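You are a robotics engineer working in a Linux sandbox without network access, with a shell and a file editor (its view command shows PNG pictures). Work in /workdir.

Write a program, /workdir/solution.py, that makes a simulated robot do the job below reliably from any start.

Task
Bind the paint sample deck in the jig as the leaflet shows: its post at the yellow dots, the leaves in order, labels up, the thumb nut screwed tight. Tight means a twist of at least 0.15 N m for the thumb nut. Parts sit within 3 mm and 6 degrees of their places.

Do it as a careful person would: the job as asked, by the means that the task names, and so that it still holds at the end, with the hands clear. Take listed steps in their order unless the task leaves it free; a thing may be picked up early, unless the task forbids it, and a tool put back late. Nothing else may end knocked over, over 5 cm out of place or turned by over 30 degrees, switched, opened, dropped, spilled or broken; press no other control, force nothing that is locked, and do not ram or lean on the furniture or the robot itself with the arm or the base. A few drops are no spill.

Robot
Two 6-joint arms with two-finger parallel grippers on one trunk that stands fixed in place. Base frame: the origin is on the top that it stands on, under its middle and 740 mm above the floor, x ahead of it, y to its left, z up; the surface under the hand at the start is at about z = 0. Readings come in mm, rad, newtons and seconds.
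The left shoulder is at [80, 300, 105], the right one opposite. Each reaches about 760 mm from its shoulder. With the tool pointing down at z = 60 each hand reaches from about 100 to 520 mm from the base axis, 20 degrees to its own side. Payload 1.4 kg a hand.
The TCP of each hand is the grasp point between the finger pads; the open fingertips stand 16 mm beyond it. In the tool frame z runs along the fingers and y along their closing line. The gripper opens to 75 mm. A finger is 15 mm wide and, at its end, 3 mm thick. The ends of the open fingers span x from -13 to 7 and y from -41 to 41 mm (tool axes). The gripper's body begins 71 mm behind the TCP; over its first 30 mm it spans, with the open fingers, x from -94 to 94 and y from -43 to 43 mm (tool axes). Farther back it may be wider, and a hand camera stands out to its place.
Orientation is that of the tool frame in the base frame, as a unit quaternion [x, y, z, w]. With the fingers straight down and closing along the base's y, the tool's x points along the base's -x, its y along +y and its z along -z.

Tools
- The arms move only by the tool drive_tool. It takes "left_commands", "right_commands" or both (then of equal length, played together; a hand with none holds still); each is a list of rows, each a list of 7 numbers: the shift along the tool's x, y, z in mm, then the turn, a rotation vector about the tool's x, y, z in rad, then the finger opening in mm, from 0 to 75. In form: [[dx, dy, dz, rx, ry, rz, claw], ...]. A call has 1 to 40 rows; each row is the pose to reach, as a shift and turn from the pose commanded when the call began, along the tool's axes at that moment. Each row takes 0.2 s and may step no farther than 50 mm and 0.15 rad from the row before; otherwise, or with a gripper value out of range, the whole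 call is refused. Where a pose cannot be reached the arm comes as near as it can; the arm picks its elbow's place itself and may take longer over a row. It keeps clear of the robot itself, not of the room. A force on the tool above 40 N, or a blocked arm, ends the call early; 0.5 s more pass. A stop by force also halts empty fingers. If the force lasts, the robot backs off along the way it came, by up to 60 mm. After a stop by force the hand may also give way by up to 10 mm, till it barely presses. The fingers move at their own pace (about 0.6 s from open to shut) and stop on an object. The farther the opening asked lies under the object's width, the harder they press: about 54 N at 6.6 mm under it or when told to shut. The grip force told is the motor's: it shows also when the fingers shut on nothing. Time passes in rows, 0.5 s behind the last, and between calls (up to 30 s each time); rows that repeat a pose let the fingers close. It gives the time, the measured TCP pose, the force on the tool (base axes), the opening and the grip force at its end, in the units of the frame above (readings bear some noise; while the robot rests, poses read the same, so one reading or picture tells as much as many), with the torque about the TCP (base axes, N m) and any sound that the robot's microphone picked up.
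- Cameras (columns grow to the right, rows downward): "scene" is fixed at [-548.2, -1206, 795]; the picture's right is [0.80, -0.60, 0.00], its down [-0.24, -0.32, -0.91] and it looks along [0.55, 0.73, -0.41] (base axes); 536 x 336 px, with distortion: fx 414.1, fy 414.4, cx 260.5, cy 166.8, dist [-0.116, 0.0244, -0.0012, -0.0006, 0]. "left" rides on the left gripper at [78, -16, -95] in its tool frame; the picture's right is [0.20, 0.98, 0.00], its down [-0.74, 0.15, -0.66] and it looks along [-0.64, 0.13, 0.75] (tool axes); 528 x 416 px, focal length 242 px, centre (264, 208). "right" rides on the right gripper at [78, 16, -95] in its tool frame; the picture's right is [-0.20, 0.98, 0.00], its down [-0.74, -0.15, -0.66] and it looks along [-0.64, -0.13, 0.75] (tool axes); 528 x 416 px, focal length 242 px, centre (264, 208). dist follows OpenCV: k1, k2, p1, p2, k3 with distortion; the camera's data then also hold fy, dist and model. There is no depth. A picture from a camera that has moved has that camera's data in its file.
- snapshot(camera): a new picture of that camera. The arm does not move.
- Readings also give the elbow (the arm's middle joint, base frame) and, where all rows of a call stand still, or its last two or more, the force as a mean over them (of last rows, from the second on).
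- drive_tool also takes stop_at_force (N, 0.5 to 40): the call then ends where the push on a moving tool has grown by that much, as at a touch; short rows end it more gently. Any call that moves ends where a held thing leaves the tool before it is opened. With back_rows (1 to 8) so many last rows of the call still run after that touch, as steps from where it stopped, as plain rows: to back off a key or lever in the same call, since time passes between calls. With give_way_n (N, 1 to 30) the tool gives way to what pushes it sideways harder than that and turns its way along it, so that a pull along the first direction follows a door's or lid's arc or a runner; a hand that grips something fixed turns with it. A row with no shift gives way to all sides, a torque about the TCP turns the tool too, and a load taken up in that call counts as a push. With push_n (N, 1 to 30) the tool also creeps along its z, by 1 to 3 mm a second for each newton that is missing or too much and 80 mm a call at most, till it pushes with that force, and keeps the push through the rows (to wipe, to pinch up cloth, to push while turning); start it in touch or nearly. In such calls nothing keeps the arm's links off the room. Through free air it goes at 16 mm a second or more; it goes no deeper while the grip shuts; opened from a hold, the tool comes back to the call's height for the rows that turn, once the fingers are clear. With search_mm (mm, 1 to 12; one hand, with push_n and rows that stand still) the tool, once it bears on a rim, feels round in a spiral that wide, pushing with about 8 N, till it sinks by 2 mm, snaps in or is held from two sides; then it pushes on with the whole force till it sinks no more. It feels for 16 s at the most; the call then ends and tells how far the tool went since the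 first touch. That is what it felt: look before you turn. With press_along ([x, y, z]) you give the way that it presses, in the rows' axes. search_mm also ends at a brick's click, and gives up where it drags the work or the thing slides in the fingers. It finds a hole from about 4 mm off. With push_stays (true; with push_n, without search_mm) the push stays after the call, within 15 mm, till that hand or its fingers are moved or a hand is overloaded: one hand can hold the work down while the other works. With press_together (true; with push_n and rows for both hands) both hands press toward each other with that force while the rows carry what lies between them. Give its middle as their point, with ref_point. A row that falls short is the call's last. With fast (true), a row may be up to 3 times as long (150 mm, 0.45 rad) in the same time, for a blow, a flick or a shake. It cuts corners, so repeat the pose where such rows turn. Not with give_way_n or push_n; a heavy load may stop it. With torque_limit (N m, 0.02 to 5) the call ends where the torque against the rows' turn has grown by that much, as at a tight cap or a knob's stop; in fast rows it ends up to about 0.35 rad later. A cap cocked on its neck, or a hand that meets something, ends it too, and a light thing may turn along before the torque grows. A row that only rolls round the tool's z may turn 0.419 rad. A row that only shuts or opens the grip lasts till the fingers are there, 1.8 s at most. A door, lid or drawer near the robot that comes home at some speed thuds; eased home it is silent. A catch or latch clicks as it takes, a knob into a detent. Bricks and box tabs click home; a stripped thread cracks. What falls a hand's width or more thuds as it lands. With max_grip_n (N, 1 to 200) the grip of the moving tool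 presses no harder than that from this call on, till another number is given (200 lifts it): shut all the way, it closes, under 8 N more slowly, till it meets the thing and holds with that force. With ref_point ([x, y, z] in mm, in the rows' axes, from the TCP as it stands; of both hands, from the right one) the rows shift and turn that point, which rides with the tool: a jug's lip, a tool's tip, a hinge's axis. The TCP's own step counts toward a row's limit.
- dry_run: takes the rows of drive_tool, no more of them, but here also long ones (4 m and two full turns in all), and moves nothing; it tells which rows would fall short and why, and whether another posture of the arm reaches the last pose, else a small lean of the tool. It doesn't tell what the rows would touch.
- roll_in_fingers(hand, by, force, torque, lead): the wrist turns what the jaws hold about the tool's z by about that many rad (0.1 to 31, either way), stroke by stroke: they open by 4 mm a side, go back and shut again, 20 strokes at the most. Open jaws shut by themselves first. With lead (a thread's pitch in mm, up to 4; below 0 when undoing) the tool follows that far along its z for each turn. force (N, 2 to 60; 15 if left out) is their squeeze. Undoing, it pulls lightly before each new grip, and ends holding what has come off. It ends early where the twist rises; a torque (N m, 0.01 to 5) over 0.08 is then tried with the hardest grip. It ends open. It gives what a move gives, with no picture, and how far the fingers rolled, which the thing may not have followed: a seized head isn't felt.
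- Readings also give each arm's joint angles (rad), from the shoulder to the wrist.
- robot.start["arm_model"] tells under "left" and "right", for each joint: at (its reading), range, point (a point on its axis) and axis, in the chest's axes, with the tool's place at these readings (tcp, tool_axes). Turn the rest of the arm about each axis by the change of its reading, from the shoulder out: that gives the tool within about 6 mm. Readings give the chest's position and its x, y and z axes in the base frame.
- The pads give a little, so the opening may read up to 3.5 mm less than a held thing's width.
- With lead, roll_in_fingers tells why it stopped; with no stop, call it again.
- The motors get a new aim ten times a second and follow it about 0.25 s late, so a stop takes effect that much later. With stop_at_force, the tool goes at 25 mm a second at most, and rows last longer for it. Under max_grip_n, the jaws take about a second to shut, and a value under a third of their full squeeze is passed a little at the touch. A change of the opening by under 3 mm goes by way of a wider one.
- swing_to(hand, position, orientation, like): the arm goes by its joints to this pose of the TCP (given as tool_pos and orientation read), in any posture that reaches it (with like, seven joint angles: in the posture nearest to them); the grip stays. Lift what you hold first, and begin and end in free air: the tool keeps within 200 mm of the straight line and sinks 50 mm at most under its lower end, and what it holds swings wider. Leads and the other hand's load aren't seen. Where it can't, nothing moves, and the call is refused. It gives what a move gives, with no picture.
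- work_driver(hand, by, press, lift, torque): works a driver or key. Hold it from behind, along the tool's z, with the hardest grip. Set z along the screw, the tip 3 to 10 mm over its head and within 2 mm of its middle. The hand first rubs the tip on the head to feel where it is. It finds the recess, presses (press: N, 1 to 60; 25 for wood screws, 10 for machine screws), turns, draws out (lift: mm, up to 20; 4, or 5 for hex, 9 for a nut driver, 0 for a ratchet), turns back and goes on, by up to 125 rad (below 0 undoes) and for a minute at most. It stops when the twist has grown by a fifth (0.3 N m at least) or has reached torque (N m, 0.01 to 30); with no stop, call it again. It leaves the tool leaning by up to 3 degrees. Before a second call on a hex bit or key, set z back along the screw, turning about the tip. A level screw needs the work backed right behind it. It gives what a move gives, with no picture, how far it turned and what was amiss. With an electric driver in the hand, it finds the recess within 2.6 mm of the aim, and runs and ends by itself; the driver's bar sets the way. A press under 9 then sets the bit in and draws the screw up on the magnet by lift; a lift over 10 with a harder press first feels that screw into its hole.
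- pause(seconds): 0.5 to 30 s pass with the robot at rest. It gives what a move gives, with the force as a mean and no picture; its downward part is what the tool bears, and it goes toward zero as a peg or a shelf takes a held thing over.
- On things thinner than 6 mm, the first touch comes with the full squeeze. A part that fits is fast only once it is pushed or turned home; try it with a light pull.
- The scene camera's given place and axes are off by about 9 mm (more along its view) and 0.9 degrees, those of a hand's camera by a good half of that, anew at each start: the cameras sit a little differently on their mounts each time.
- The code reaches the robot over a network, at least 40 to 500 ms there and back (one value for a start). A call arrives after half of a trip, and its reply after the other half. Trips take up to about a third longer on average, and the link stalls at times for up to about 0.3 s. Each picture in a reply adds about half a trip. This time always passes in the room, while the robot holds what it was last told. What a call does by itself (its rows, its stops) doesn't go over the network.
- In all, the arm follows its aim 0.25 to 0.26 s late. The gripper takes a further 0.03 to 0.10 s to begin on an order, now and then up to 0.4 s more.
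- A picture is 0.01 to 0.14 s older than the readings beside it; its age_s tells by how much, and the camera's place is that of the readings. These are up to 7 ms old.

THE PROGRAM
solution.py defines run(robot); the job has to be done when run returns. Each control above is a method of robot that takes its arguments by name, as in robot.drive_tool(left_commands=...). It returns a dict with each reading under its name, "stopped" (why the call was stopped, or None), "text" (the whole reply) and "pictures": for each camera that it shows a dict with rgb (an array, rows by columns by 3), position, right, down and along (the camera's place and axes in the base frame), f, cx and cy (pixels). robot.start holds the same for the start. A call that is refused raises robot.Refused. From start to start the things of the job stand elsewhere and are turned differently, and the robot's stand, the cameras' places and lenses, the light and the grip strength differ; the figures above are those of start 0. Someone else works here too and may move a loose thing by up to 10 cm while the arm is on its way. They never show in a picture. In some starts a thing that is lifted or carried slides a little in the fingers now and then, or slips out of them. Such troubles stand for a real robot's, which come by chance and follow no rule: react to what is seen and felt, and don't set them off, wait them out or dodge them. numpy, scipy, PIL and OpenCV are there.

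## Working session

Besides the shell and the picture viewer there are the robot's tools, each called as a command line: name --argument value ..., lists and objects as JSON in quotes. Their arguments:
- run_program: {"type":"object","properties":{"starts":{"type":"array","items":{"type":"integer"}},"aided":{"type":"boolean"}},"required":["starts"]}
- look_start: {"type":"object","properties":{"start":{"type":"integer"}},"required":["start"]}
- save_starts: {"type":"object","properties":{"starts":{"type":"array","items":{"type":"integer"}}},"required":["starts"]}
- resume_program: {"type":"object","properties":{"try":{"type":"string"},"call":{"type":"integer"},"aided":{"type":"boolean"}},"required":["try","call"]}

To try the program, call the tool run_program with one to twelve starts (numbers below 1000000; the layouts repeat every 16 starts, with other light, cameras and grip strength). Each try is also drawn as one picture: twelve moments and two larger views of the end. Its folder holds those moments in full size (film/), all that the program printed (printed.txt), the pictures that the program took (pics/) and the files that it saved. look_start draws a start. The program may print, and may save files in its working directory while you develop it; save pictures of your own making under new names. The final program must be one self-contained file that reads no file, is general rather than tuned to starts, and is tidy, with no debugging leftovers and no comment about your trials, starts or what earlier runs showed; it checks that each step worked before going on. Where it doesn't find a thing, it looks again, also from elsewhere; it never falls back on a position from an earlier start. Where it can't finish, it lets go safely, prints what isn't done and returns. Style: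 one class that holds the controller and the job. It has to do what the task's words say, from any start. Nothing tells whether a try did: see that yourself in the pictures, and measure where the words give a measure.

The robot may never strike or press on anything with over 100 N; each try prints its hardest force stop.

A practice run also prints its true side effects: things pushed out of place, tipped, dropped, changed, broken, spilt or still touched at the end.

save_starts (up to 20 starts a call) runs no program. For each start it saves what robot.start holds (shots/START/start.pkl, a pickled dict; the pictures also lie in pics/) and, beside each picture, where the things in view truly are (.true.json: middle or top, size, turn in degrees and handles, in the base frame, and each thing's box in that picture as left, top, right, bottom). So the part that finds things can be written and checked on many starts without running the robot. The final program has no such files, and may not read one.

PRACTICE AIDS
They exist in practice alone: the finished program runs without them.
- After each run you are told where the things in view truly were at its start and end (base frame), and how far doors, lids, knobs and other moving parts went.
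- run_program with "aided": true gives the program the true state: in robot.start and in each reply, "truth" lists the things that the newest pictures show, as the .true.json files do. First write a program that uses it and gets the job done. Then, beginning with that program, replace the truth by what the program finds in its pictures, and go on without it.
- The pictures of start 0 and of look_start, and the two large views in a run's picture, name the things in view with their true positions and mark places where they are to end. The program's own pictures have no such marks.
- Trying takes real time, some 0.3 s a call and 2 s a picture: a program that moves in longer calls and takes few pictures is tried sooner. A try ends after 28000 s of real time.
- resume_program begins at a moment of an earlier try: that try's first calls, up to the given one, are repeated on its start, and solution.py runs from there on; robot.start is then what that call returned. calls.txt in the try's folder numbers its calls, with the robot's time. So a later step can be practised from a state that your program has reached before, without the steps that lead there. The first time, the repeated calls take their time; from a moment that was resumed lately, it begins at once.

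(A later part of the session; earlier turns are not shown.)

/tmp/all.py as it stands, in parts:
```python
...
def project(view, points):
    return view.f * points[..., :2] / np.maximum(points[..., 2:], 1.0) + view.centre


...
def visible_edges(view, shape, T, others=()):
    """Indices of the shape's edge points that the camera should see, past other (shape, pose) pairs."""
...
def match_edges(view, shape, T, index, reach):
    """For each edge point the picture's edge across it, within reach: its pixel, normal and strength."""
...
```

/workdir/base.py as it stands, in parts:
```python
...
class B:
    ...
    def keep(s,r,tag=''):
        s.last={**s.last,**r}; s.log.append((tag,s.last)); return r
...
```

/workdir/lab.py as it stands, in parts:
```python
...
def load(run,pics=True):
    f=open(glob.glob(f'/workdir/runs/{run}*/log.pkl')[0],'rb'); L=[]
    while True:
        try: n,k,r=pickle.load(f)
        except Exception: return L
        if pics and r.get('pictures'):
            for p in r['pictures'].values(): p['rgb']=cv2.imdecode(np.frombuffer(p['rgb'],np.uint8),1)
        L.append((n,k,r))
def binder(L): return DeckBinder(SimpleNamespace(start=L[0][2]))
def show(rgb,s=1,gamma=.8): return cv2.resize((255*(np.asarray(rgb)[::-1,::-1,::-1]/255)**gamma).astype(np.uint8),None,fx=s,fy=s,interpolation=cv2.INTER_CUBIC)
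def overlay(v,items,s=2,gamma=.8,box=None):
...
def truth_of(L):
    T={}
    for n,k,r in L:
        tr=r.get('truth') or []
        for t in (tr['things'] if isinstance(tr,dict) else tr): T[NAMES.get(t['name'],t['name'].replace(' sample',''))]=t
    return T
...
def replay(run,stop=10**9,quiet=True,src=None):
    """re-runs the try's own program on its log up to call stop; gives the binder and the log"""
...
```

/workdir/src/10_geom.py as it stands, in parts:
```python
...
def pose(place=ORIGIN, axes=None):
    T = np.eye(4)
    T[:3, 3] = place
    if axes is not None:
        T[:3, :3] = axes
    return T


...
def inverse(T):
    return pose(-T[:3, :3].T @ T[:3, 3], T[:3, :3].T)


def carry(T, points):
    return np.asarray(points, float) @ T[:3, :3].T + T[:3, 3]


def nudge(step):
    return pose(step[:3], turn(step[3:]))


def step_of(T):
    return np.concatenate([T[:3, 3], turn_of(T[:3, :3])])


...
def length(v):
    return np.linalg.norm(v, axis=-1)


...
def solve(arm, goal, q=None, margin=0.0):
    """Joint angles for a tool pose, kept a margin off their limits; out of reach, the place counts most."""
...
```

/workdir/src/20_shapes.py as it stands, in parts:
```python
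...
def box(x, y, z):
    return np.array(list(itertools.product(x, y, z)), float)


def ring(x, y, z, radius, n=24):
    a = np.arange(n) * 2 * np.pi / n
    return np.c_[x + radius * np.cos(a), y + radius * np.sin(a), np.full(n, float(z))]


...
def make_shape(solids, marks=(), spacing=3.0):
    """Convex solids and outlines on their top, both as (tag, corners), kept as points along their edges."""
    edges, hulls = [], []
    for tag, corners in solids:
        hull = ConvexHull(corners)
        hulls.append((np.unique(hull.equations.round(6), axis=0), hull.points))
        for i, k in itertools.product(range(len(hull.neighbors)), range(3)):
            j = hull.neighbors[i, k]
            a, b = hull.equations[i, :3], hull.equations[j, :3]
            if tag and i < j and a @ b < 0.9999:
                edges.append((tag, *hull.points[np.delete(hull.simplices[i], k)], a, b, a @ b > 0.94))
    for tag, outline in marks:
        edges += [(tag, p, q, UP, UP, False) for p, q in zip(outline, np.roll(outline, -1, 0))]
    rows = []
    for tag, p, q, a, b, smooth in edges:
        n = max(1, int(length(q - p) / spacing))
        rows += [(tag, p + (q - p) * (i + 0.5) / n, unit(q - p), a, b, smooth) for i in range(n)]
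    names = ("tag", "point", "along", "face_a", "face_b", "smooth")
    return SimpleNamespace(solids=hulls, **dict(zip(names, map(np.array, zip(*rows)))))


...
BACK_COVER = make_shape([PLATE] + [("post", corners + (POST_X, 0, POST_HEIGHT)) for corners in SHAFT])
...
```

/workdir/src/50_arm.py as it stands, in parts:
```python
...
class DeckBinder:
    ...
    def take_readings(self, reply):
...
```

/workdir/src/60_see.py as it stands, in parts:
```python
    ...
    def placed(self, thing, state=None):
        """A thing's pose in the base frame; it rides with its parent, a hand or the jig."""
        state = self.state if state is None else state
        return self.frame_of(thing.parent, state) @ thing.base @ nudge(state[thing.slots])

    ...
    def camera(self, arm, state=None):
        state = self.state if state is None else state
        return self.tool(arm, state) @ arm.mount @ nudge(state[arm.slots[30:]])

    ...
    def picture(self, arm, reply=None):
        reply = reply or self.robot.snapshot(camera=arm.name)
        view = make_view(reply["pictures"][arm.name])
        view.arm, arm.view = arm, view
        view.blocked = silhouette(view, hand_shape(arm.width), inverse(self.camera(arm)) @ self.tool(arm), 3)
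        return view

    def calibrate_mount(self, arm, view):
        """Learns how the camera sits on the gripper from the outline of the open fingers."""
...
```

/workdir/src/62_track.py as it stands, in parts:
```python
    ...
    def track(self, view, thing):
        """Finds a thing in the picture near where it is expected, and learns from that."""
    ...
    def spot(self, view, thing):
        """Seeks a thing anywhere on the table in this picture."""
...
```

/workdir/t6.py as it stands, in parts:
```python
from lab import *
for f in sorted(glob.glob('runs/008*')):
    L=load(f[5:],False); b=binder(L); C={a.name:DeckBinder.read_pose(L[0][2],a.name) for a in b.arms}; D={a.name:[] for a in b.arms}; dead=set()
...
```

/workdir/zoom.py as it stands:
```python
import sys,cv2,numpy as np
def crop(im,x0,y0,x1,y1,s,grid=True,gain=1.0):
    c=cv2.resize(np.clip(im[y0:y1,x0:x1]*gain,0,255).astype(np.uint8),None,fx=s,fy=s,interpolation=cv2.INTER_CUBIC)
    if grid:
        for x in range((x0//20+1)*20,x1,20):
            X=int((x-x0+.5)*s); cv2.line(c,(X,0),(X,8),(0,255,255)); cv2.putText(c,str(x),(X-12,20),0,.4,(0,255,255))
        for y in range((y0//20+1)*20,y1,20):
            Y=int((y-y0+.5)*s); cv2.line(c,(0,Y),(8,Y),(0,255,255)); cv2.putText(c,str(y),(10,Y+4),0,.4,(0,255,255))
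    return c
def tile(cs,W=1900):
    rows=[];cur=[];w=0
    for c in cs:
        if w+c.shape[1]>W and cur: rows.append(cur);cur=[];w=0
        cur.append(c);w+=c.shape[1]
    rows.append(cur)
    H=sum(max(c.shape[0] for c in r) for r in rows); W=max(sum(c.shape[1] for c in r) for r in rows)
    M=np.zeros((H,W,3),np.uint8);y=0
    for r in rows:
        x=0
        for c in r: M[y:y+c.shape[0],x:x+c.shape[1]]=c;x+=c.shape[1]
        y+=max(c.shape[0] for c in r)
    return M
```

run_program --starts '[1,2]'

```text
start 1: the program ran to its end; ended at 68 s after 53 calls; force stops 0; side effects: swatch purple is still touched; picture: runs/013_start1/film.png
truly, at the start (base frame, mm): binding jig middle [330.0, 50.0, 31.0], turned -90.0 degrees; back cover middle [453.0, -213.0, 38.0], turned 180.0 degrees; purple sample leaf middle [309.0, 300.0, 20.0], turned -96.0 degrees; blue sample leaf middle [385.0, -213.0, 20.0], turned 180.0 degrees; teal sample leaf middle [323.0, 435.0, 20.0], turned -96.0 degrees; green sample leaf middle [294.0, 165.0, 20.0], turned -96.0 degrees; yellow sample leaf middle [521.0, -213.0, 20.0], turned 180.0 degrees; orange sample leaf middle [316.0, 368.0, 20.0], turned -96.0 degrees; red sample leaf middle [301.0, 233.0, 20.0], turned -96.0 degrees; front cover middle [317.0, -213.0, 20.0], turned 180.0 degrees; thumb nut middle [151.0, -316.0, 7.0], turned -171.0 degrees; leaf board middle [309.0, 300.0, 9.0], turned -96.0 degrees; cover board middle [385.0, -213.0, 12.0], turned 180.0 degrees; blue printed t-shirt middle [415.0, -437.0, 37.0], its own corners (two of the hem, then the upper outer ends) [[335.0, -445.0, 6.0], [408.0, -429.0, 5.0], [461.0, -537.0, 5.0], [359.0, -367.0, 5.0]], the middle of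 its top edge [507.0, -461.0, 6.0], 20% lying open; shirt tub middle [420.0, -450.0, 45.0], turned -90.0 degrees; sample deck leaflet middle [549.0, 157.0, 133.0], turned -93.0 degrees
truly, at the end (base frame, mm): binding jig middle [330.0, 50.0, 31.0], turned -90.0 degrees; back cover middle [329.0, 50.0, 46.0], turned -90.0 degrees; purple sample leaf middle [332.0, 112.0, 86.0], turned -90.0 degrees; blue sample leaf middle [385.0, -213.0, 20.0], turned -180.0 degrees; teal sample leaf middle [323.0, 435.0, 20.0], turned -96.0 degrees; green sample leaf middle [294.0, 165.0, 20.0], turned -96.0 degrees; yellow sample leaf middle [521.0, -213.0, 20.0], turned -180.0 degrees; orange sample leaf middle [316.0, 368.0, 20.0], turned -96.0 degrees; red sample leaf middle [301.0, 233.0, 20.0], turned -96.0 degrees; front cover middle [317.0, -213.0, 20.0], turned -180.0 degrees; black washer middle [247.0, -178.0, 20.0], turned -180.0 degrees; sample deck leaflet middle [550.0, 161.0, 133.0], turned -92.0 degrees; cover board middle [385.0, -213.0, 12.0], turned -180.0 degrees; leaf board middle [309.0, 300.0, 9.0], turned -96.0 degrees; blue printed t-shirt middle [415.0, -437.0, 37.0], its own corners (two of the hem, then the upper outer ends) [[335.0, -445.0, 6.0], [408.0, -429.0, 5.0], [461.0, -537.0, 5.0], [359.0, -367.0, 5.0]], the middle of its top edge [507.0, -461.0, 6.0], 20% lying open; shirt tub middle [420.0, -450.0, 45.0], turned -90.0 degrees
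mount True
mount True
back cover call 0 t 0
  dry every row is in reach
  plan right -10 15
  at grip [ 1.62 -0.48  0.07 -0.02  0.21  0.07]
  width 5.1
  in hand [ 0.75 -0.35  0.33  0.13 -0.36 -0.03]
  aside [-33.24   6.08   9.12]
  watch [(175, 0.97), (293, 0.85), None] [ 1.47 34.75 52.91] [ 2.63 -2.86 -1.04] 15
  watch [(175, 0.94), (297, 0.67), None] [-4.65 -1.46 41.24] [-0.95  0.59  0.25] 17
  watch [(166, 0.89), (328, 0.47), None] [-1.1  -2.17 11.28] [-0.55  0.07 -0.1 ] 20
  watch [(166, 0.89), None, None] [0.13 0.18 8.87] [-0.11 -0.2   0.91] 29
  watch [(162, 0.93), (336, 0.55), None] [ 0.03 -2.4   2.22] [-0.99  0.35 -0.38] 31
  MISS
  watch [(167, 0.96), (284, 0.68), None] [ 0.44 -0.24  4.85] [-0.89  0.14  0.29] 33
  watch [(169, 0.98), (286, 0.75), None] [0.53 0.42 6.88] [-0.55 -0.1   0.3 ] 35
  watch [(160, 0.96), (302, 0.73), None] [-0.72 -0.78  1.91] [-0.73  0.27 -0.06] 37
  watch [(249, 0.88), (378, 0.84), None] [-0.52 -0.3   1.17] [-0.28  0.21  0.28] 40
purple leaf call 40 t 50
  dry every row is in reach
  plan left -7 10
  at grip [ 0.66 -0.06  0.55  0.06  0.25 -0.19]
  width 45.2
  in hand [ 0.64 -0.09 -0.47 -0.61  0.47 -0.24]
  aside [-0.26 60.    0.64]
  watch [(124, 0.92), None, (123, 0.88)] [-2.25 63.68 58.15] [-0.3   0.31  0.73] 53
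  FAIL the jig isn't where it was

start 2: the program ran to its end; ended at 31 s after 17 calls; force stops 0; side effects: swatch back is still touched; picture: runs/013_start2/film.png
truly, at the start (base frame, mm): binding jig middle [330.0, 50.0, 31.0], turned -90.0 degrees; back cover middle [152.0, -250.0, 20.0], turned -8.0 degrees; purple sample leaf middle [331.0, 312.0, 20.0], turned -94.0 degrees; blue sample leaf middle [385.0, -213.0, 20.0], turned -180.0 degrees; teal sample leaf middle [341.0, 448.0, 20.0], turned -94.0 degrees; green sample leaf middle [321.0, 176.0, 20.0], turned -94.0 degrees; yellow sample leaf middle [521.0, -213.0, 20.0], turned -180.0 degrees; orange sample leaf middle [336.0, 380.0, 20.0], turned -94.0 degrees; red sample leaf middle [326.0, 244.0, 20.0], turned -94.0 degrees; front cover middle [317.0, -213.0, 20.0], turned -180.0 degrees; thumb nut middle [223.0, -243.0, 15.0], turned -62.0 degrees; leaf board middle [331.0, 312.0, 9.0], turned -94.0 degrees; cover board middle [385.0, -213.0, 12.0], turned -180.0 degrees; blue printed t-shirt middle [415.0, -437.0, 37.0], its own corners (two of the hem, then the upper outer ends) [[335.0, -445.0, 6.0], [408.0, -429.0, 5.0], [461.0, -537.0, 5.0], [359.0, -367.0, 5.0]], the middle of its top edge [507.0, -461.0, 6.0], 20% lying open; shirt tub middle [420.0, -450.0, 45.0], turned -90.0 degrees; sample deck leaflet middle [566.0, 160.0, 133.0], turned -94.0 degrees
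truly, at the end (base frame, mm): binding jig middle [330.0, 50.0, 31.0], turned -90.0 degrees; back cover middle [151.0, -250.0, 50.0], turned -8.0 degrees; purple sample leaf middle [331.0, 312.0, 20.0], turned -94.0 degrees; blue sample leaf middle [385.0, -213.0, 20.0], turned -180.0 degrees; teal sample leaf middle [341.0, 448.0, 20.0], turned -94.0 degrees; green sample leaf middle [321.0, 176.0, 20.0], turned -94.0 degrees; yellow sample leaf middle [521.0, -213.0, 20.0], turned -180.0 degrees; orange sample leaf middle [336.0, 380.0, 20.0], turned -94.0 degrees; red sample leaf middle [326.0, 244.0, 20.0], turned -94.0 degrees; front cover middle [317.0, -213.0, 20.0], turned -180.0 degrees; black washer middle [247.0, -178.0, 20.0], turned -180.0 degrees; thumb nut middle [223.0, -243.0, 15.0], turned -62.0 degrees; leaf board middle [331.0, 312.0, 9.0], turned -94.0 degrees; cover board middle [385.0, -213.0, 12.0], turned -180.0 degrees; sample deck leaflet middle [566.0, 160.0, 133.0], turned -94.0 degrees; blue printed t-shirt middle [415.0, -437.0, 37.0], its own corners (two of the hem, then the upper outer ends) [[335.0, -445.0, 6.0], [408.0, -429.0, 5.0], [461.0, -537.0, 5.0], [359.0, -367.0, 5.0]], the middle of its top edge [507.0, -461.0, 6.0], 20% lying open
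mount True
mount True
back cover call 0 t 0
  dry every row is in reach
  plan right 163 15
  at grip [-0.45 -0.28 -0.64 -0.03  1.06  0.71]
  width 5.0
  FAIL it isn't to be seen in the fingers
```

```bash
cd /workdir && python3 - <<'E'
from lab import *
ims=[]
for s,n,ai in ((1,29,1),(1,40,1),(1,53,0),(2,17,1)):
    b,L=replay('013_start%d'%s,n); a=b.arms[ai]; v=b.picture(a,L[n][2]); C=inverse(b.camera(a))
    ims.append(overlay(v,[(t.shape,C@b.placed(t)) for t in ([a.held] if a.held else [b.back])+[b.jig]],1.7,.6))
cv2.imwrite('v/a.png',tile(ims,1800))
for f in glob.glob('shots/1/pics/*.true.json'):
    for t in json.load(open(f))['things']:
        if any(w in t['name'] for w in('leaflet','jig','tub','back c')): print(t)
E
```

```text
{'name': 'binding jig', 'centre': [330.0, 50.0, 31.0], 'size': [90.0, 190.0, 61.0], 'yaw': -90.0, 'tilt': 0, 'foot_top_z': [0.0, 61.0], 'box': [214, 165, 305, 202]}
{'name': 'back cover', 'centre': [453.0, -213.0, 38.0], 'size': [46.0, 150.0, 39.0], 'yaw': 180.0, 'tilt': 0, 'foot_top_z': [18.0, 57.0], 'box': [237, 138, 271, 161]}
{'name': 'shirt tub', 'centre': [420.0, -450.0, 45.0], 'size': [215.0, 275.0, 90.0], 'yaw': -90.0, 'tilt': 0, 'foot_top_z': [0.0, 90.0], 'box': [243, 114, 309, 153]}
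{'name': 'sample deck leaflet', 'centre': [549.0, 157.0, 133.0], 'size': [420.0, 193.0, 265.0], 'yaw': -93.0, 'tilt': 0, 'foot_top_z': [0.0, 265.0], 'box': [41, 73, 234, 240]}
{'name': 'binding jig', 'centre': [330.0, 50.0, 31.0], 'size': [90.0, 190.0, 61.0], 'yaw': -90.0, 'tilt': 0, 'foot_top_z': [0.0, 61.0]}
{'name': 'back cover', 'centre': [453.0, -213.0, 38.0], 'size': [46.0, 150.0, 39.0], 'yaw': 180.0, 'tilt': 0, 'foot_top_z': [18.0, 57.0], 'box': [278, 141, 450, 204]}
{'name': 'shirt tub', 'centre': [420.0, -450.0, 45.0], 'size': [215.0, 275.0, 90.0], 'yaw': -90.0, 'tilt': 0, 'foot_top_z': [0.0, 90.0], 'box': [0, 0, 243, 316]}
{'name': 'sample deck leaflet', 'centre': [549.0, 157.0, 133.0], 'size': [420.0, 193.0, 265.0], 'yaw': -93.0, 'tilt': 0, 'foot_top_z': [0.0, 265.0], 'box': [461, 148, 528, 270]}
{'name': 'binding jig', 'centre': [330.0, 50.0, 31.0], 'size': [90.0, 190.0, 61.0], 'yaw': -90.0, 'tilt': 0, 'foot_top_z': [0.0, 61.0], 'box': [0, 0, 37, 99]}
{'name': 'back cover', 'centre': [453.0, -213.0, 38.0], 'size': [46.0, 150.0, 39.0], 'yaw': 180.0, 'tilt': 0, 'foot_top_z': [18.0, 57.0]}
{'name': 'shirt tub', 'centre': [420.0, -450.0, 45.0], 'size': [215.0, 275.0, 90.0], 'yaw': -90.0, 'tilt': 0, 'foot_top_z': [0.0, 90.0]}
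{'name': 'sample deck leaflet', 'centre': [549.0, 157.0, 133.0], 'size': [420.0, 193.0, 265.0], 'yaw': -93.0, 'tilt': 0, 'foot_top_z': [0.0, 265.0], 'box': [0, 112, 320, 416]}
```

View /workdir/v/a.png

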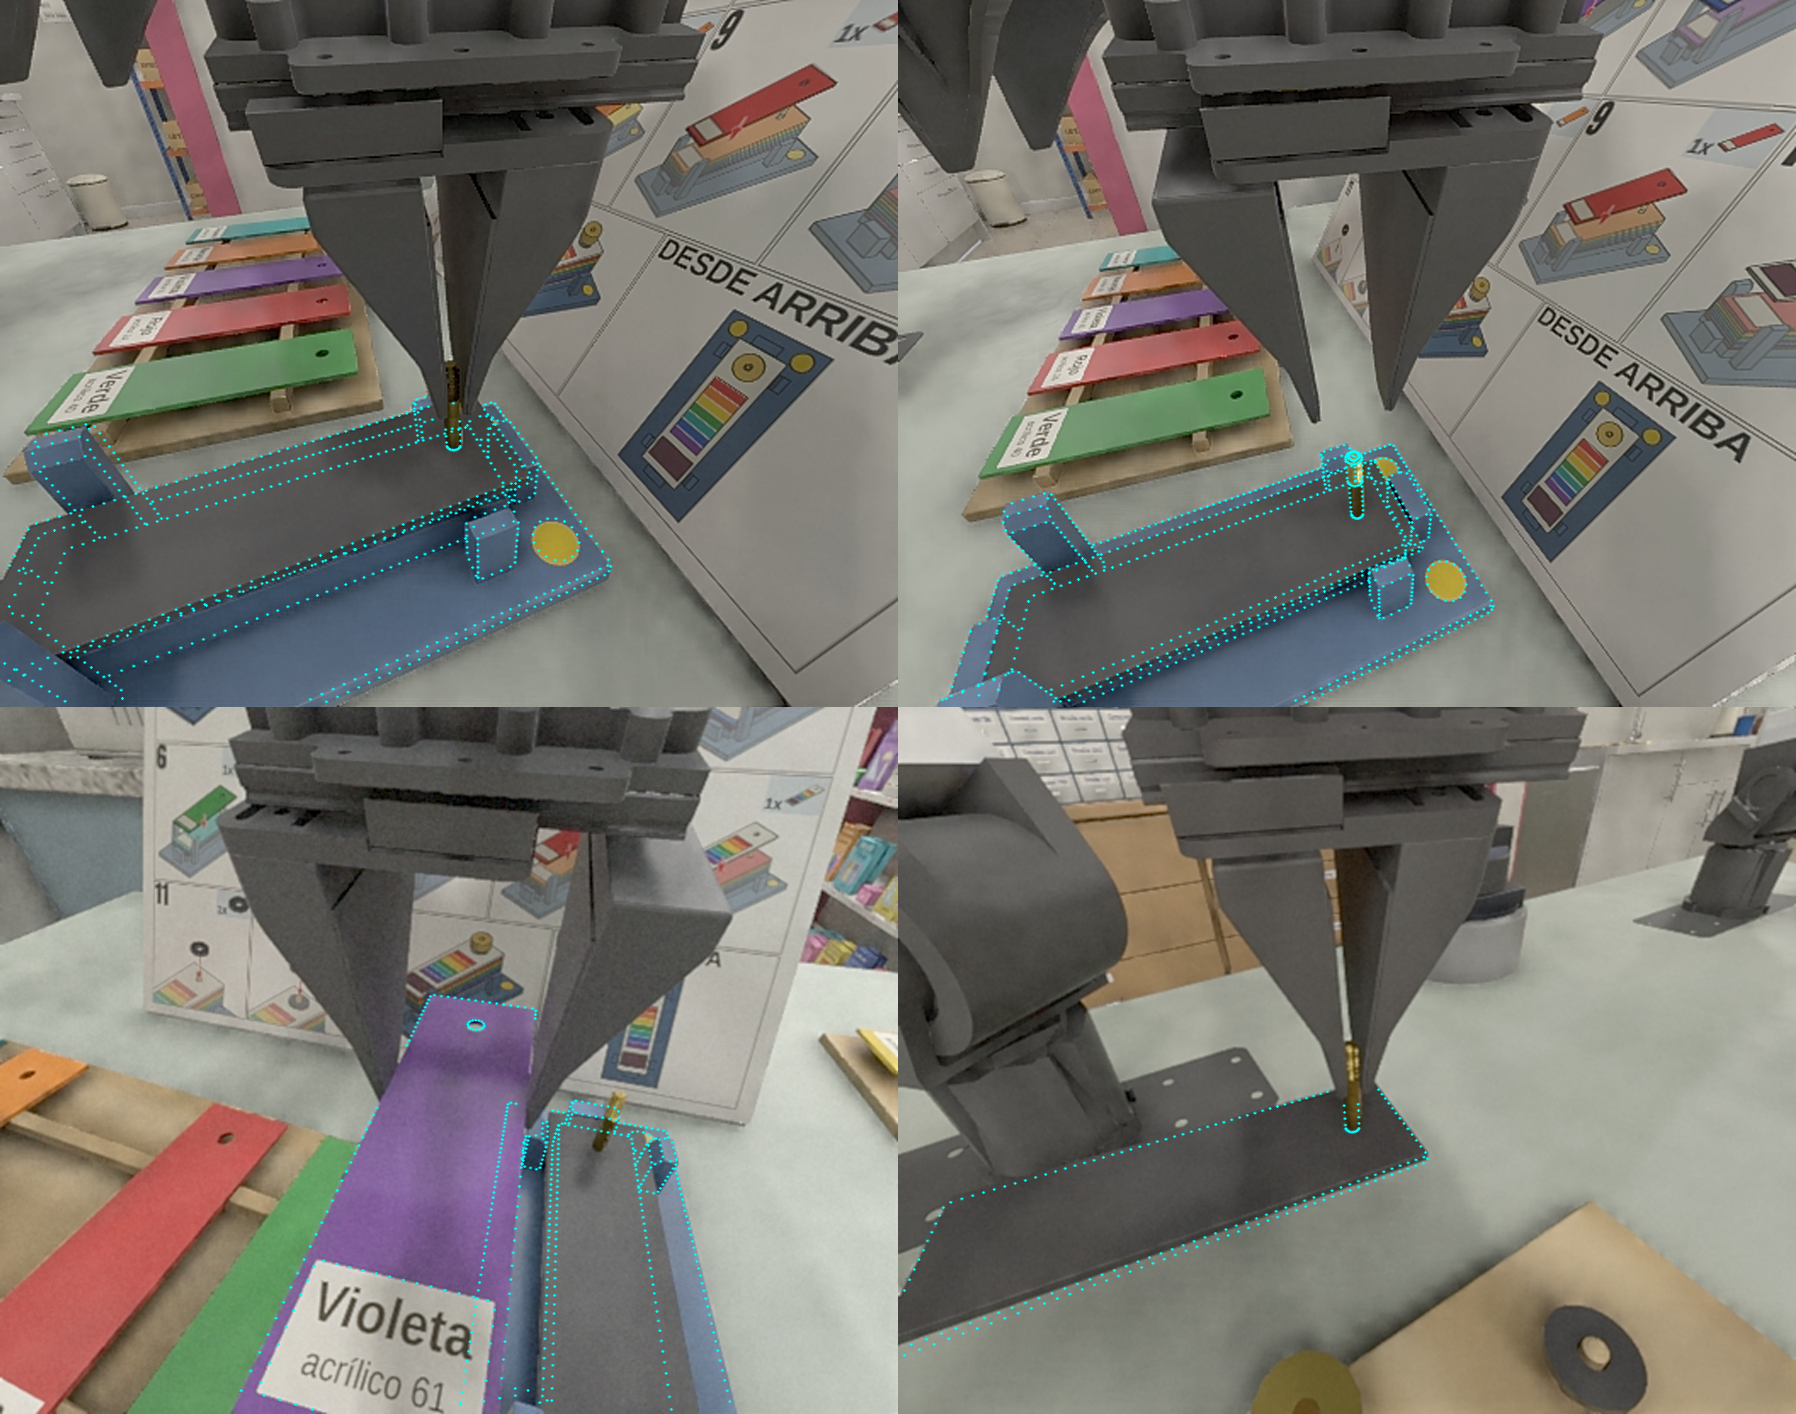

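```bash
cd /workdir && python3 - <<'E'
from lab import *
ims=[]
L=load('013_start1'); r=L[40][2]['pictures']['right']['rgb']; ims.append(show(r,1,.6)[230:416,0:370]); ims[-1]=cv2.resize(ims[-1],None,fx=4.6,fy=4.6,interpolation=cv2.INTER_CUBIC)
L=load('010_start1'); r=L[23][2]['pictures']['right']['rgb']; ims.append(show(r,1,.6)[270:416,0:370]); ims[-1]=cv2.resize(ims[-1],None,fx=4.6,fy=4.6,interpolation=cv2.INTER_CUBIC)
cv2.imwrite('v/a.png',np.vstack(ims))
E
cat geo5.py | head -60
```

```text
from geo4 import *
W={'green':(325,160,-7),'red':(334,228,-7),'purple':(342,295,-7),'teal':(359,430,-7),'front':(317,-213,-90),'blue':(385,-213,-90),'back':(453,-213,-90),'yellow':(521,-213,-90)}
W13={'green':(311,159,-1),'red':(312,227,-1),'purple':(313,295,-1),'teal':(314,431,-1)}
def leaf(P,S):
    g=type('g',(),P)
    return S.solid(box((-g.L,g.L),(-g.W,g.W),(-3,0)),'rim',2).mark(ring(g.hx,0,0,g.hr,16),'hole').mark([(g.l0,g.lw,0),(g.l1,g.lw,0),(g.l1,-g.lw,0),(g.l0,-g.lw,0)],'label',2)
def back(P,S):
    g=type('g',(),P)
    return S.solid(box((-g.L,g.L),(-g.W,g.W),(-3,0)),'rim',2).solid(np.r_[ring(g.hx,0,0,g.pr),ring(g.hx,0,g.pc,g.pr),ring(g.hx,0,g.pz,g.pt)],'post',1.5)
PL=dict(L=75,W=23,hx=58,hr=3.8,l0=-68,l1=-40,lw=20); PB=dict(L=75,W=23,hx=58,pr=3,pc=34.5,pz=36,pt=2)
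def get(lst):
    obs=[];poses={};nom={}
    for s,k,n in lst:
        h='left' if k<31 else 'right'; r=LL[s][k]; v=View(r['pictures'][h]); v.blocked=v.outline(hand(r[h+'_width']),FT[(s,h)],3)
        x,y,a=(W13[n] if s==13 and n in W13 else W[n])
        T=FT[(s,h)]@inverse(tool(r,h))@flat(x,y,21,np.radians(a)); key=(s,k,n); nom[key]=T; poses[key]=T; obs.append((v,key,np.eye(4),None))
    return obs,poses,lambda k,T:step_of(inverse(nom[k])@T)/[10,10,10,.03,.03,.06]
LL={s:snaps(f'005_start{s}') for s in (12,13)}
rim=lambda v,sh,T,ix:ix[sh.tag[ix]=='rim']
obs,poses,prior=get([(s,k,n) for s in (12,13) for k,n in ((26,'green'),(27,'red'),(28,'purple'),(29,'teal'),(62,'blue'),(64,'yellow'),(30,'purple'),(30,'red'))])
bundle(leaf,PL,[],[o[:3]+(rim,) for o in obs],poses,prior,[14,12,10,8,8,6,6,4,4,3])
print(np.array(list(bundle(leaf,PL,[k for k in PL if k!='W'],obs,poses,prior,[8,8,6,6,4,4,3,3,2.5,2.5,2,2,2]).values())))
ims=[draw(obs[i][0],[(leaf(PL,Shape()),poses[obs[i][1]])],2,.7,(180,180,360,416)) for i in (0,2,4,6)]
obs,poses,prior=get([(s,k,'back') for s in (12,13) for k in (61,62,63,64,65,66)])
bundle(back,PB,[],[o[:3]+(rim,) for o in obs],poses,prior,[14,12,10,8,8,6,6,4,4,3])
print(np.array(list(bundle(back,PB,[k for k in PB if k not in 'WL'],obs,poses,prior,[6,6,4,4,3,3,2.5,2.5,2,2,2]).values())))
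for i in (1,2,4,5):
    v=obs[i][0]; u=(527,415)-v.project(carry(poses[obs[i][1]],(58,0,18))).astype(int); b=(u[0]-30,u[1]-35,u[0]+30,u[1]+35)
    ims.append(draw(v,[(back(PB,Shape()),poses[obs[i][1]])],6,.7,b))
for k,p in ((57,(247,-178,20)),(58,(246,-292,18)),(59,(246,-292,15)),(60,(247,-178,18))):
    r=LL[12][k]; v=View(r['pictures']['right']); u=(527,415)-v.project(carry(FT[(12,'right')]@inverse(tool(r,'right')),p)).astype(int)
    ims.append(draw(v,[],5,.7,(u[0]-35,u[1]-35,u[0]+35,u[1]+35)))
cv2.imwrite('v/a.png',tile(ims,1500))
```

View /workdir/v/a.png

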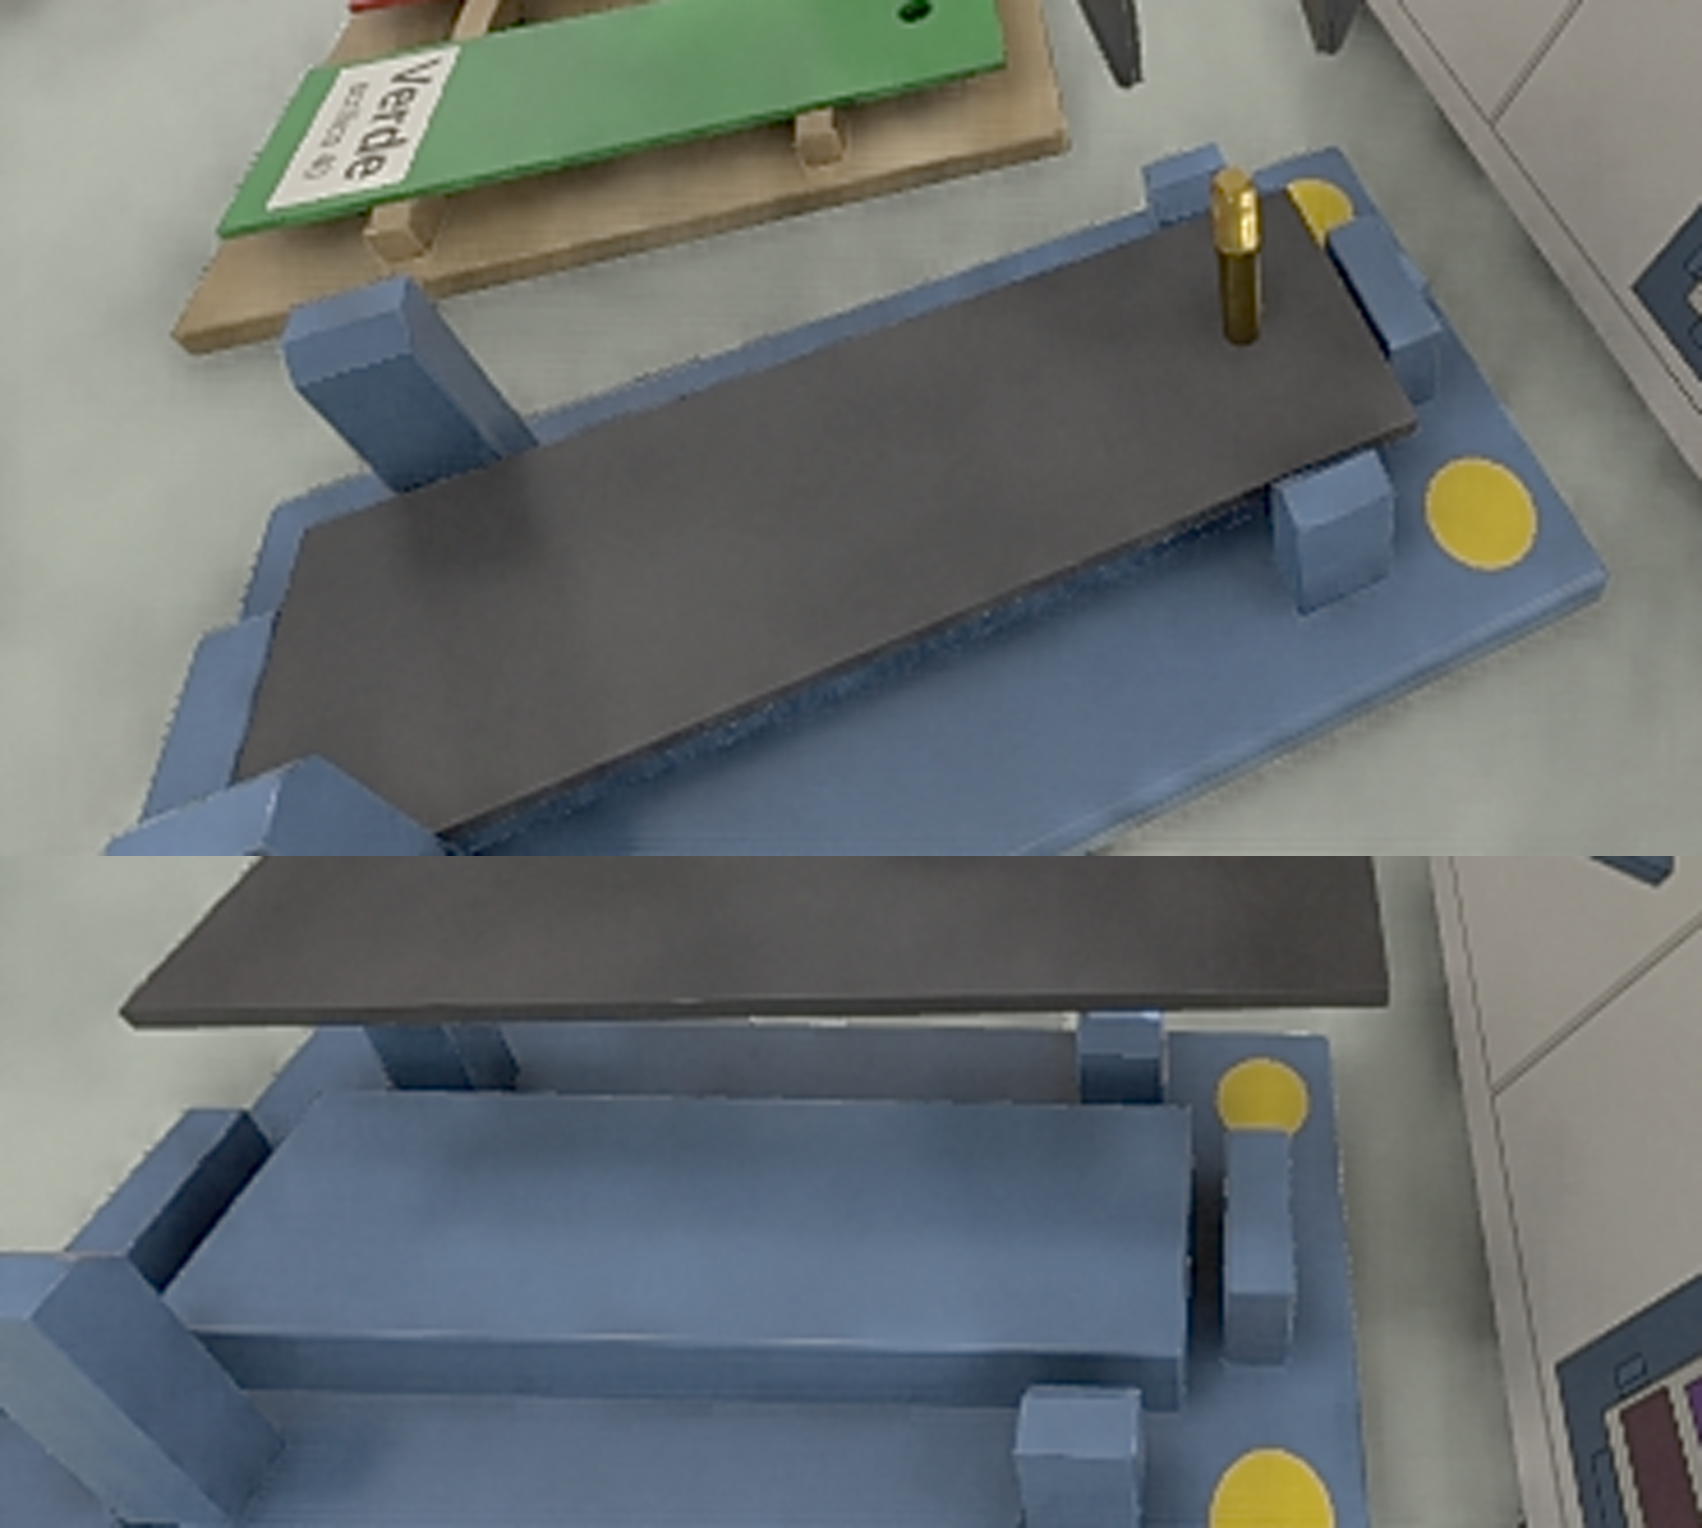

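```bash
cd /workdir && python3 - <<'E'
s=open('src/20_shapes.py').read()
s=s.replace('''edges.append((tag, *hull.points[np.delete(hull.simplices[i], k)], a, b, a @ b > 0.94))''','''edges.append((tag, *hull.points[np.delete(hull.simplices[i], k)], a, b, a @ b > 0.94 or tag == "rounded"))''')
s=s.replace('''def ring(''','''def rounded_box(x, y, bottom, top, cut):
    return np.concatenate([box((-x + a, x - a), (-y + b, y - b), (bottom + c, top - c)) for a, b, c in cut * (1 - np.eye(3))])


def ring(''')
open('src/20_shapes.py','w').write(s)
E
cat > g6.py <<'E'
from lab import *
from scipy.spatial import cKDTree
# collect jig views
import os
if not os.path.exists('jv.pkl'):
    V=[]
    for f in sorted(glob.glob('runs/008*')):
        L=load(f[5:]); b=binder(L); TR=truth_of(L)
        for a in b.arms: b.calibrate_mount(a,b.picture(a,L[0][2]))
        for n,k,r in L[1:]:
            if n!='snapshot': b.take_readings(r); continue
            arm=b.arms[k['camera']=='right']; v=b.picture(arm,r)
            for th in b.things[3:10]: (b.spot if th.base is None else b.track)(v,th)
            if b.jig.base is None: b.spot(v,b.jig); continue
            fit=b.track(v,b.jig)
            if fit and fit.shown>.6 and length(fit.pose[:3,3])<300: V.append((v.tone,v.blocked,v.f,v.centre,v.size,fit.pose,[]))
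    for run,ns in (('010_start5',(23,25,28,55)),('012_start1',(16,18,20,31)),('012_start2',(18,20,23)),('013_start1',(15,17,20,40))):
        for n in ns:
            b,L=replay(run,n); arm=b.arms[1]; v=b.picture(arm,L[n][2]); C=inverse(b.camera(arm)); V.append((v.tone,v.blocked,v.f,v.centre,v.size,C@b.placed(b.jig),[C@b.placed(b.back)]))
    pickle.dump(V,open('jv.pkl','wb'))
V=pickle.load(open('jv.pkl','rb')); print(len(V))
P=dict(bx=95,by=45,bz=8,bc=1.,ex=70.3,ey=18,ez=26,ec=.6,s0=76.3,s1=85.2,sy=11.8,sz=29.6,g0=51.6,g1=65.1,h0=51.5,h1=65.3,gi=24,go=33,gt=27.2,gc=5.2,gz=35,hz=61,dx=83,dy=30,dr=8,dz=.1)
def shape(P):
    g=SimpleNamespace(**P); solids=[("rounded",rounded_box(g.bx,g.by,0,g.bz,g.bc)),("rounded",rounded_box(g.ex,g.ey,g.bz-3,g.ez,g.ec))]
    for side in (1,-1):
        solids.append(("stop",box((side*g.s0,side*g.s1),(-g.sy,g.sy),(g.bz,g.sz))))
        for ends,top in (((g.g0,g.g1),g.gz),((-g.h0,-g.h1),g.hz)):
            solids.append(("guide",np.array([(x,side*y,z) for x in ends for y,z in ((g.gi,g.bz),(g.gi,top-g.gc),(g.gt,top),(g.go,top),(g.go,g.bz))])))
    return make_shape(solids,[("dot",ring(g.dx,side*g.dy,g.bz+g.dz,g.dr,16)) for side in (1,-1)])
free=[k for k in P if k not in sys.argv[1].split(',')]; P0=dict(P)
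views=[SimpleNamespace(tone=t,blocked=bl,f=f,centre=c,size=sz,T=T@pose((0,0,-.7)),others=[(BACK_COVER,o) for o in ot]) for t,bl,f,c,sz,T,ot in V]
for it,reach in enumerate([4,4,3,3,2.5,2,2,2,2,2,2,2]):
    S=shape(P); D=[]
    for k in free:
        S2=shape({**P,k:P[k]+.002}); d,i=cKDTree(np.c_[S2.point,S2.face_a+S2.face_b]).query(np.c_[S.point,S.face_a+S.face_b]); D.append(np.where(d[:,None]<.01,(S2.point[i]-S.point)/.002,0))
    D=np.stack(D,2); H=np.eye(len(free))/1.5**2; g=H@np.array([P[k]-P0[k] for k in free]); keep=[]; st={}
    for v in views:
        ix=visible_edges(v,S,v.T,v.others); found,normal,strength=match_edges(v,S,v.T,ix,reach); pts=carry(v.T,S.point[ix]); miss=((project(v,pts)-found)*normal).sum(1)
        rate=np.c_[normal,-(normal*pts[:,:2]).sum(1)/pts[:,2]]*(v.f/pts[:,2:])@v.T[:3,:3]; J=np.c_[rate,np.cross(S.point[ix],rate)]; K=np.einsum('ni,nik->nk',rate,D[ix])
        w=(np.minimum(strength,1)/(1+(miss/(.25*reach))**2)/.7)**2; A=np.linalg.inv(J.T@(J*w[:,None])+np.diag([.1]*3+[1e3]*3)); B=J.T@(K*w[:,None]); a=J.T@(w*miss)
        H+=K.T@(K*w[:,None])-B.T@A@B; g+=K.T@(w*miss)-B.T@A@a; keep.append((A,B,a)); good=(abs(miss)<.8)&(strength>.45)
        for t in set(S.tag[ix]): st.setdefault(str(t),[]).append(good[S.tag[ix]==t].mean())
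        st.setdefault('all',[]).append(good.mean()); v.fit=SimpleNamespace(index=ix,good=good)
    dp=-np.linalg.solve(H,g)*(it>1)
    for k,d in zip(free,dp): P[k]+=d
    for v,(A,B,a) in zip(views,keep): v.T=v.T@nudge(-A@(a+B@dp))
print({k:round(float(x),2) for k,x in P.items()}); print({k:round(float(np.mean(x)),2) for k,x in st.items()},np.round(st['all'][-15:],2))
print('cover in jig',step_of(inverse(views[-1].T)@views[-1].others[0][1]))
ims=[]
for v in views[-15:][::3]+[views[-1]]: v.rgb=v.tone**2; ims.append(overlay(v,[(S,v.T,v.fit)],1.7,.6,(0,200,528,416)))
cv2.imwrite('v/a.png',tile(ims,1800))
E
python3 g6.py bx,by,hz; python3 g6.py by,dz
```

```text
36
{'bx': 95.0, 'by': 45.0, 'bz': 10.53, 'bc': 2.58, 'ex': 70.22, 'ey': 17.87, 'ez': 26.04, 'ec': 0.78, 's0': 75.97, 's1': 85.01, 'sy': 11.78, 'sz': 28.88, 'g0': 50.98, 'g1': 64.7, 'h0': 51.58, 'h1': 65.24, 'gi': 23.93, 'go': 32.88, 'gt': 26.99, 'gc': 5.7, 'gz': 34.37, 'hz': 61.0, 'dx': 83.0, 'dy': 30.0, 'dr': 8.0, 'dz': 0.1}
{'guide': 0.75, 'stop': 0.79, 'rounded': 0.92, 'all': 0.83} [0.74 0.7  0.75 0.77 0.78 0.79 0.75 0.79 0.82 0.77 0.79 0.82 0.72 0.84 0.84]
cover in jig [-0.9  -0.44 29.28 -0.01  0.    0.  ]
36
{'bx': 95.26, 'by': 45.0, 'bz': 8.28, 'bc': 1.56, 'ex': 70.38, 'ey': 17.86, 'ez': 24.77, 'ec': 0.86, 's0': 76.1, 's1': 85.18, 'sy': 11.78, 'sz': 27.6, 'g0': 51.4, 'g1': 65.06, 'h0': 51.52, 'h1': 65.28, 'gi': 23.97, 'go': 32.97, 'gt': 27.07, 'gc': 5.34, 'gz': 32.79, 'hz': 59.03, 'dx': 82.25, 'dy': 30.17, 'dr': 8.2, 'dz': 0.1}
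{'dot': 0.98, 'guide': 0.79, 'rounded': 0.94, 'stop': 0.81, 'all': 0.87} [0.79 0.79 0.83 0.85 0.79 0.86 0.85 0.86 0.86 0.85 0.83 0.84 0.81 0.91 0.91]
cover in jig [-0.56 -0.64 28.19 -0.    0.    0.  ]
```

```bash
cd /workdir && sed -i 's/bz=8,bc=1./bz=10,bc=2.3/; s/pose((0,0,-.7))/pose((0,0,-1.7))/' g6.py && python3 g6.py bx,by,hz,dz,bz; python3 g6.py by,dz,bz; cp v/a.png v/b.png
```

```text
36
{'bx': 95.0, 'by': 45.0, 'bz': 10.0, 'bc': 2.23, 'ex': 70.2, 'ey': 17.86, 'ez': 25.92, 'ec': 0.75, 's0': 76.0, 's1': 85.02, 'sy': 11.76, 'sz': 28.74, 'g0': 51.06, 'g1': 64.63, 'h0': 51.62, 'h1': 65.28, 'gi': 23.95, 'go': 32.89, 'gt': 26.98, 'gc': 5.92, 'gz': 34.28, 'hz': 61.0, 'dx': 81.79, 'dy': 30.31, 'dr': 8.18, 'dz': 0.1}
{'dot': 0.95, 'guide': 0.73, 'rounded': 0.91, 'stop': 0.78, 'all': 0.82} [0.71 0.71 0.74 0.76 0.78 0.79 0.76 0.79 0.84 0.82 0.77 0.83 0.72 0.4  0.86]
cover in jig [-0.95 -0.44 29.17 -0.01 -0.    0.  ]
36
{'bx': 95.44, 'by': 45.0, 'bz': 10.0, 'bc': 2.09, 'ex': 70.48, 'ey': 17.88, 'ez': 25.91, 'ec': 0.79, 's0': 76.27, 's1': 85.36, 'sy': 11.81, 'sz': 28.75, 'g0': 51.23, 'g1': 65.0, 'h0': 51.77, 'h1': 65.5, 'gi': 23.99, 'go': 33.01, 'gt': 27.08, 'gc': 5.41, 'gz': 34.14, 'hz': 60.32, 'dx': 82.21, 'dy': 30.4, 'dr': 8.19, 'dz': 0.1}
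{'rounded': 0.91, 'dot': 0.96, 'stop': 0.8, 'guide': 0.76, 'all': 0.84} [0.75 0.75 0.8  0.82 0.8  0.83 0.82 0.8  0.83 0.81 0.8  0.83 0.77 0.4  0.9 ]
cover in jig [-0.73 -0.81 29.8  -0.01  0.    0.  ]
```

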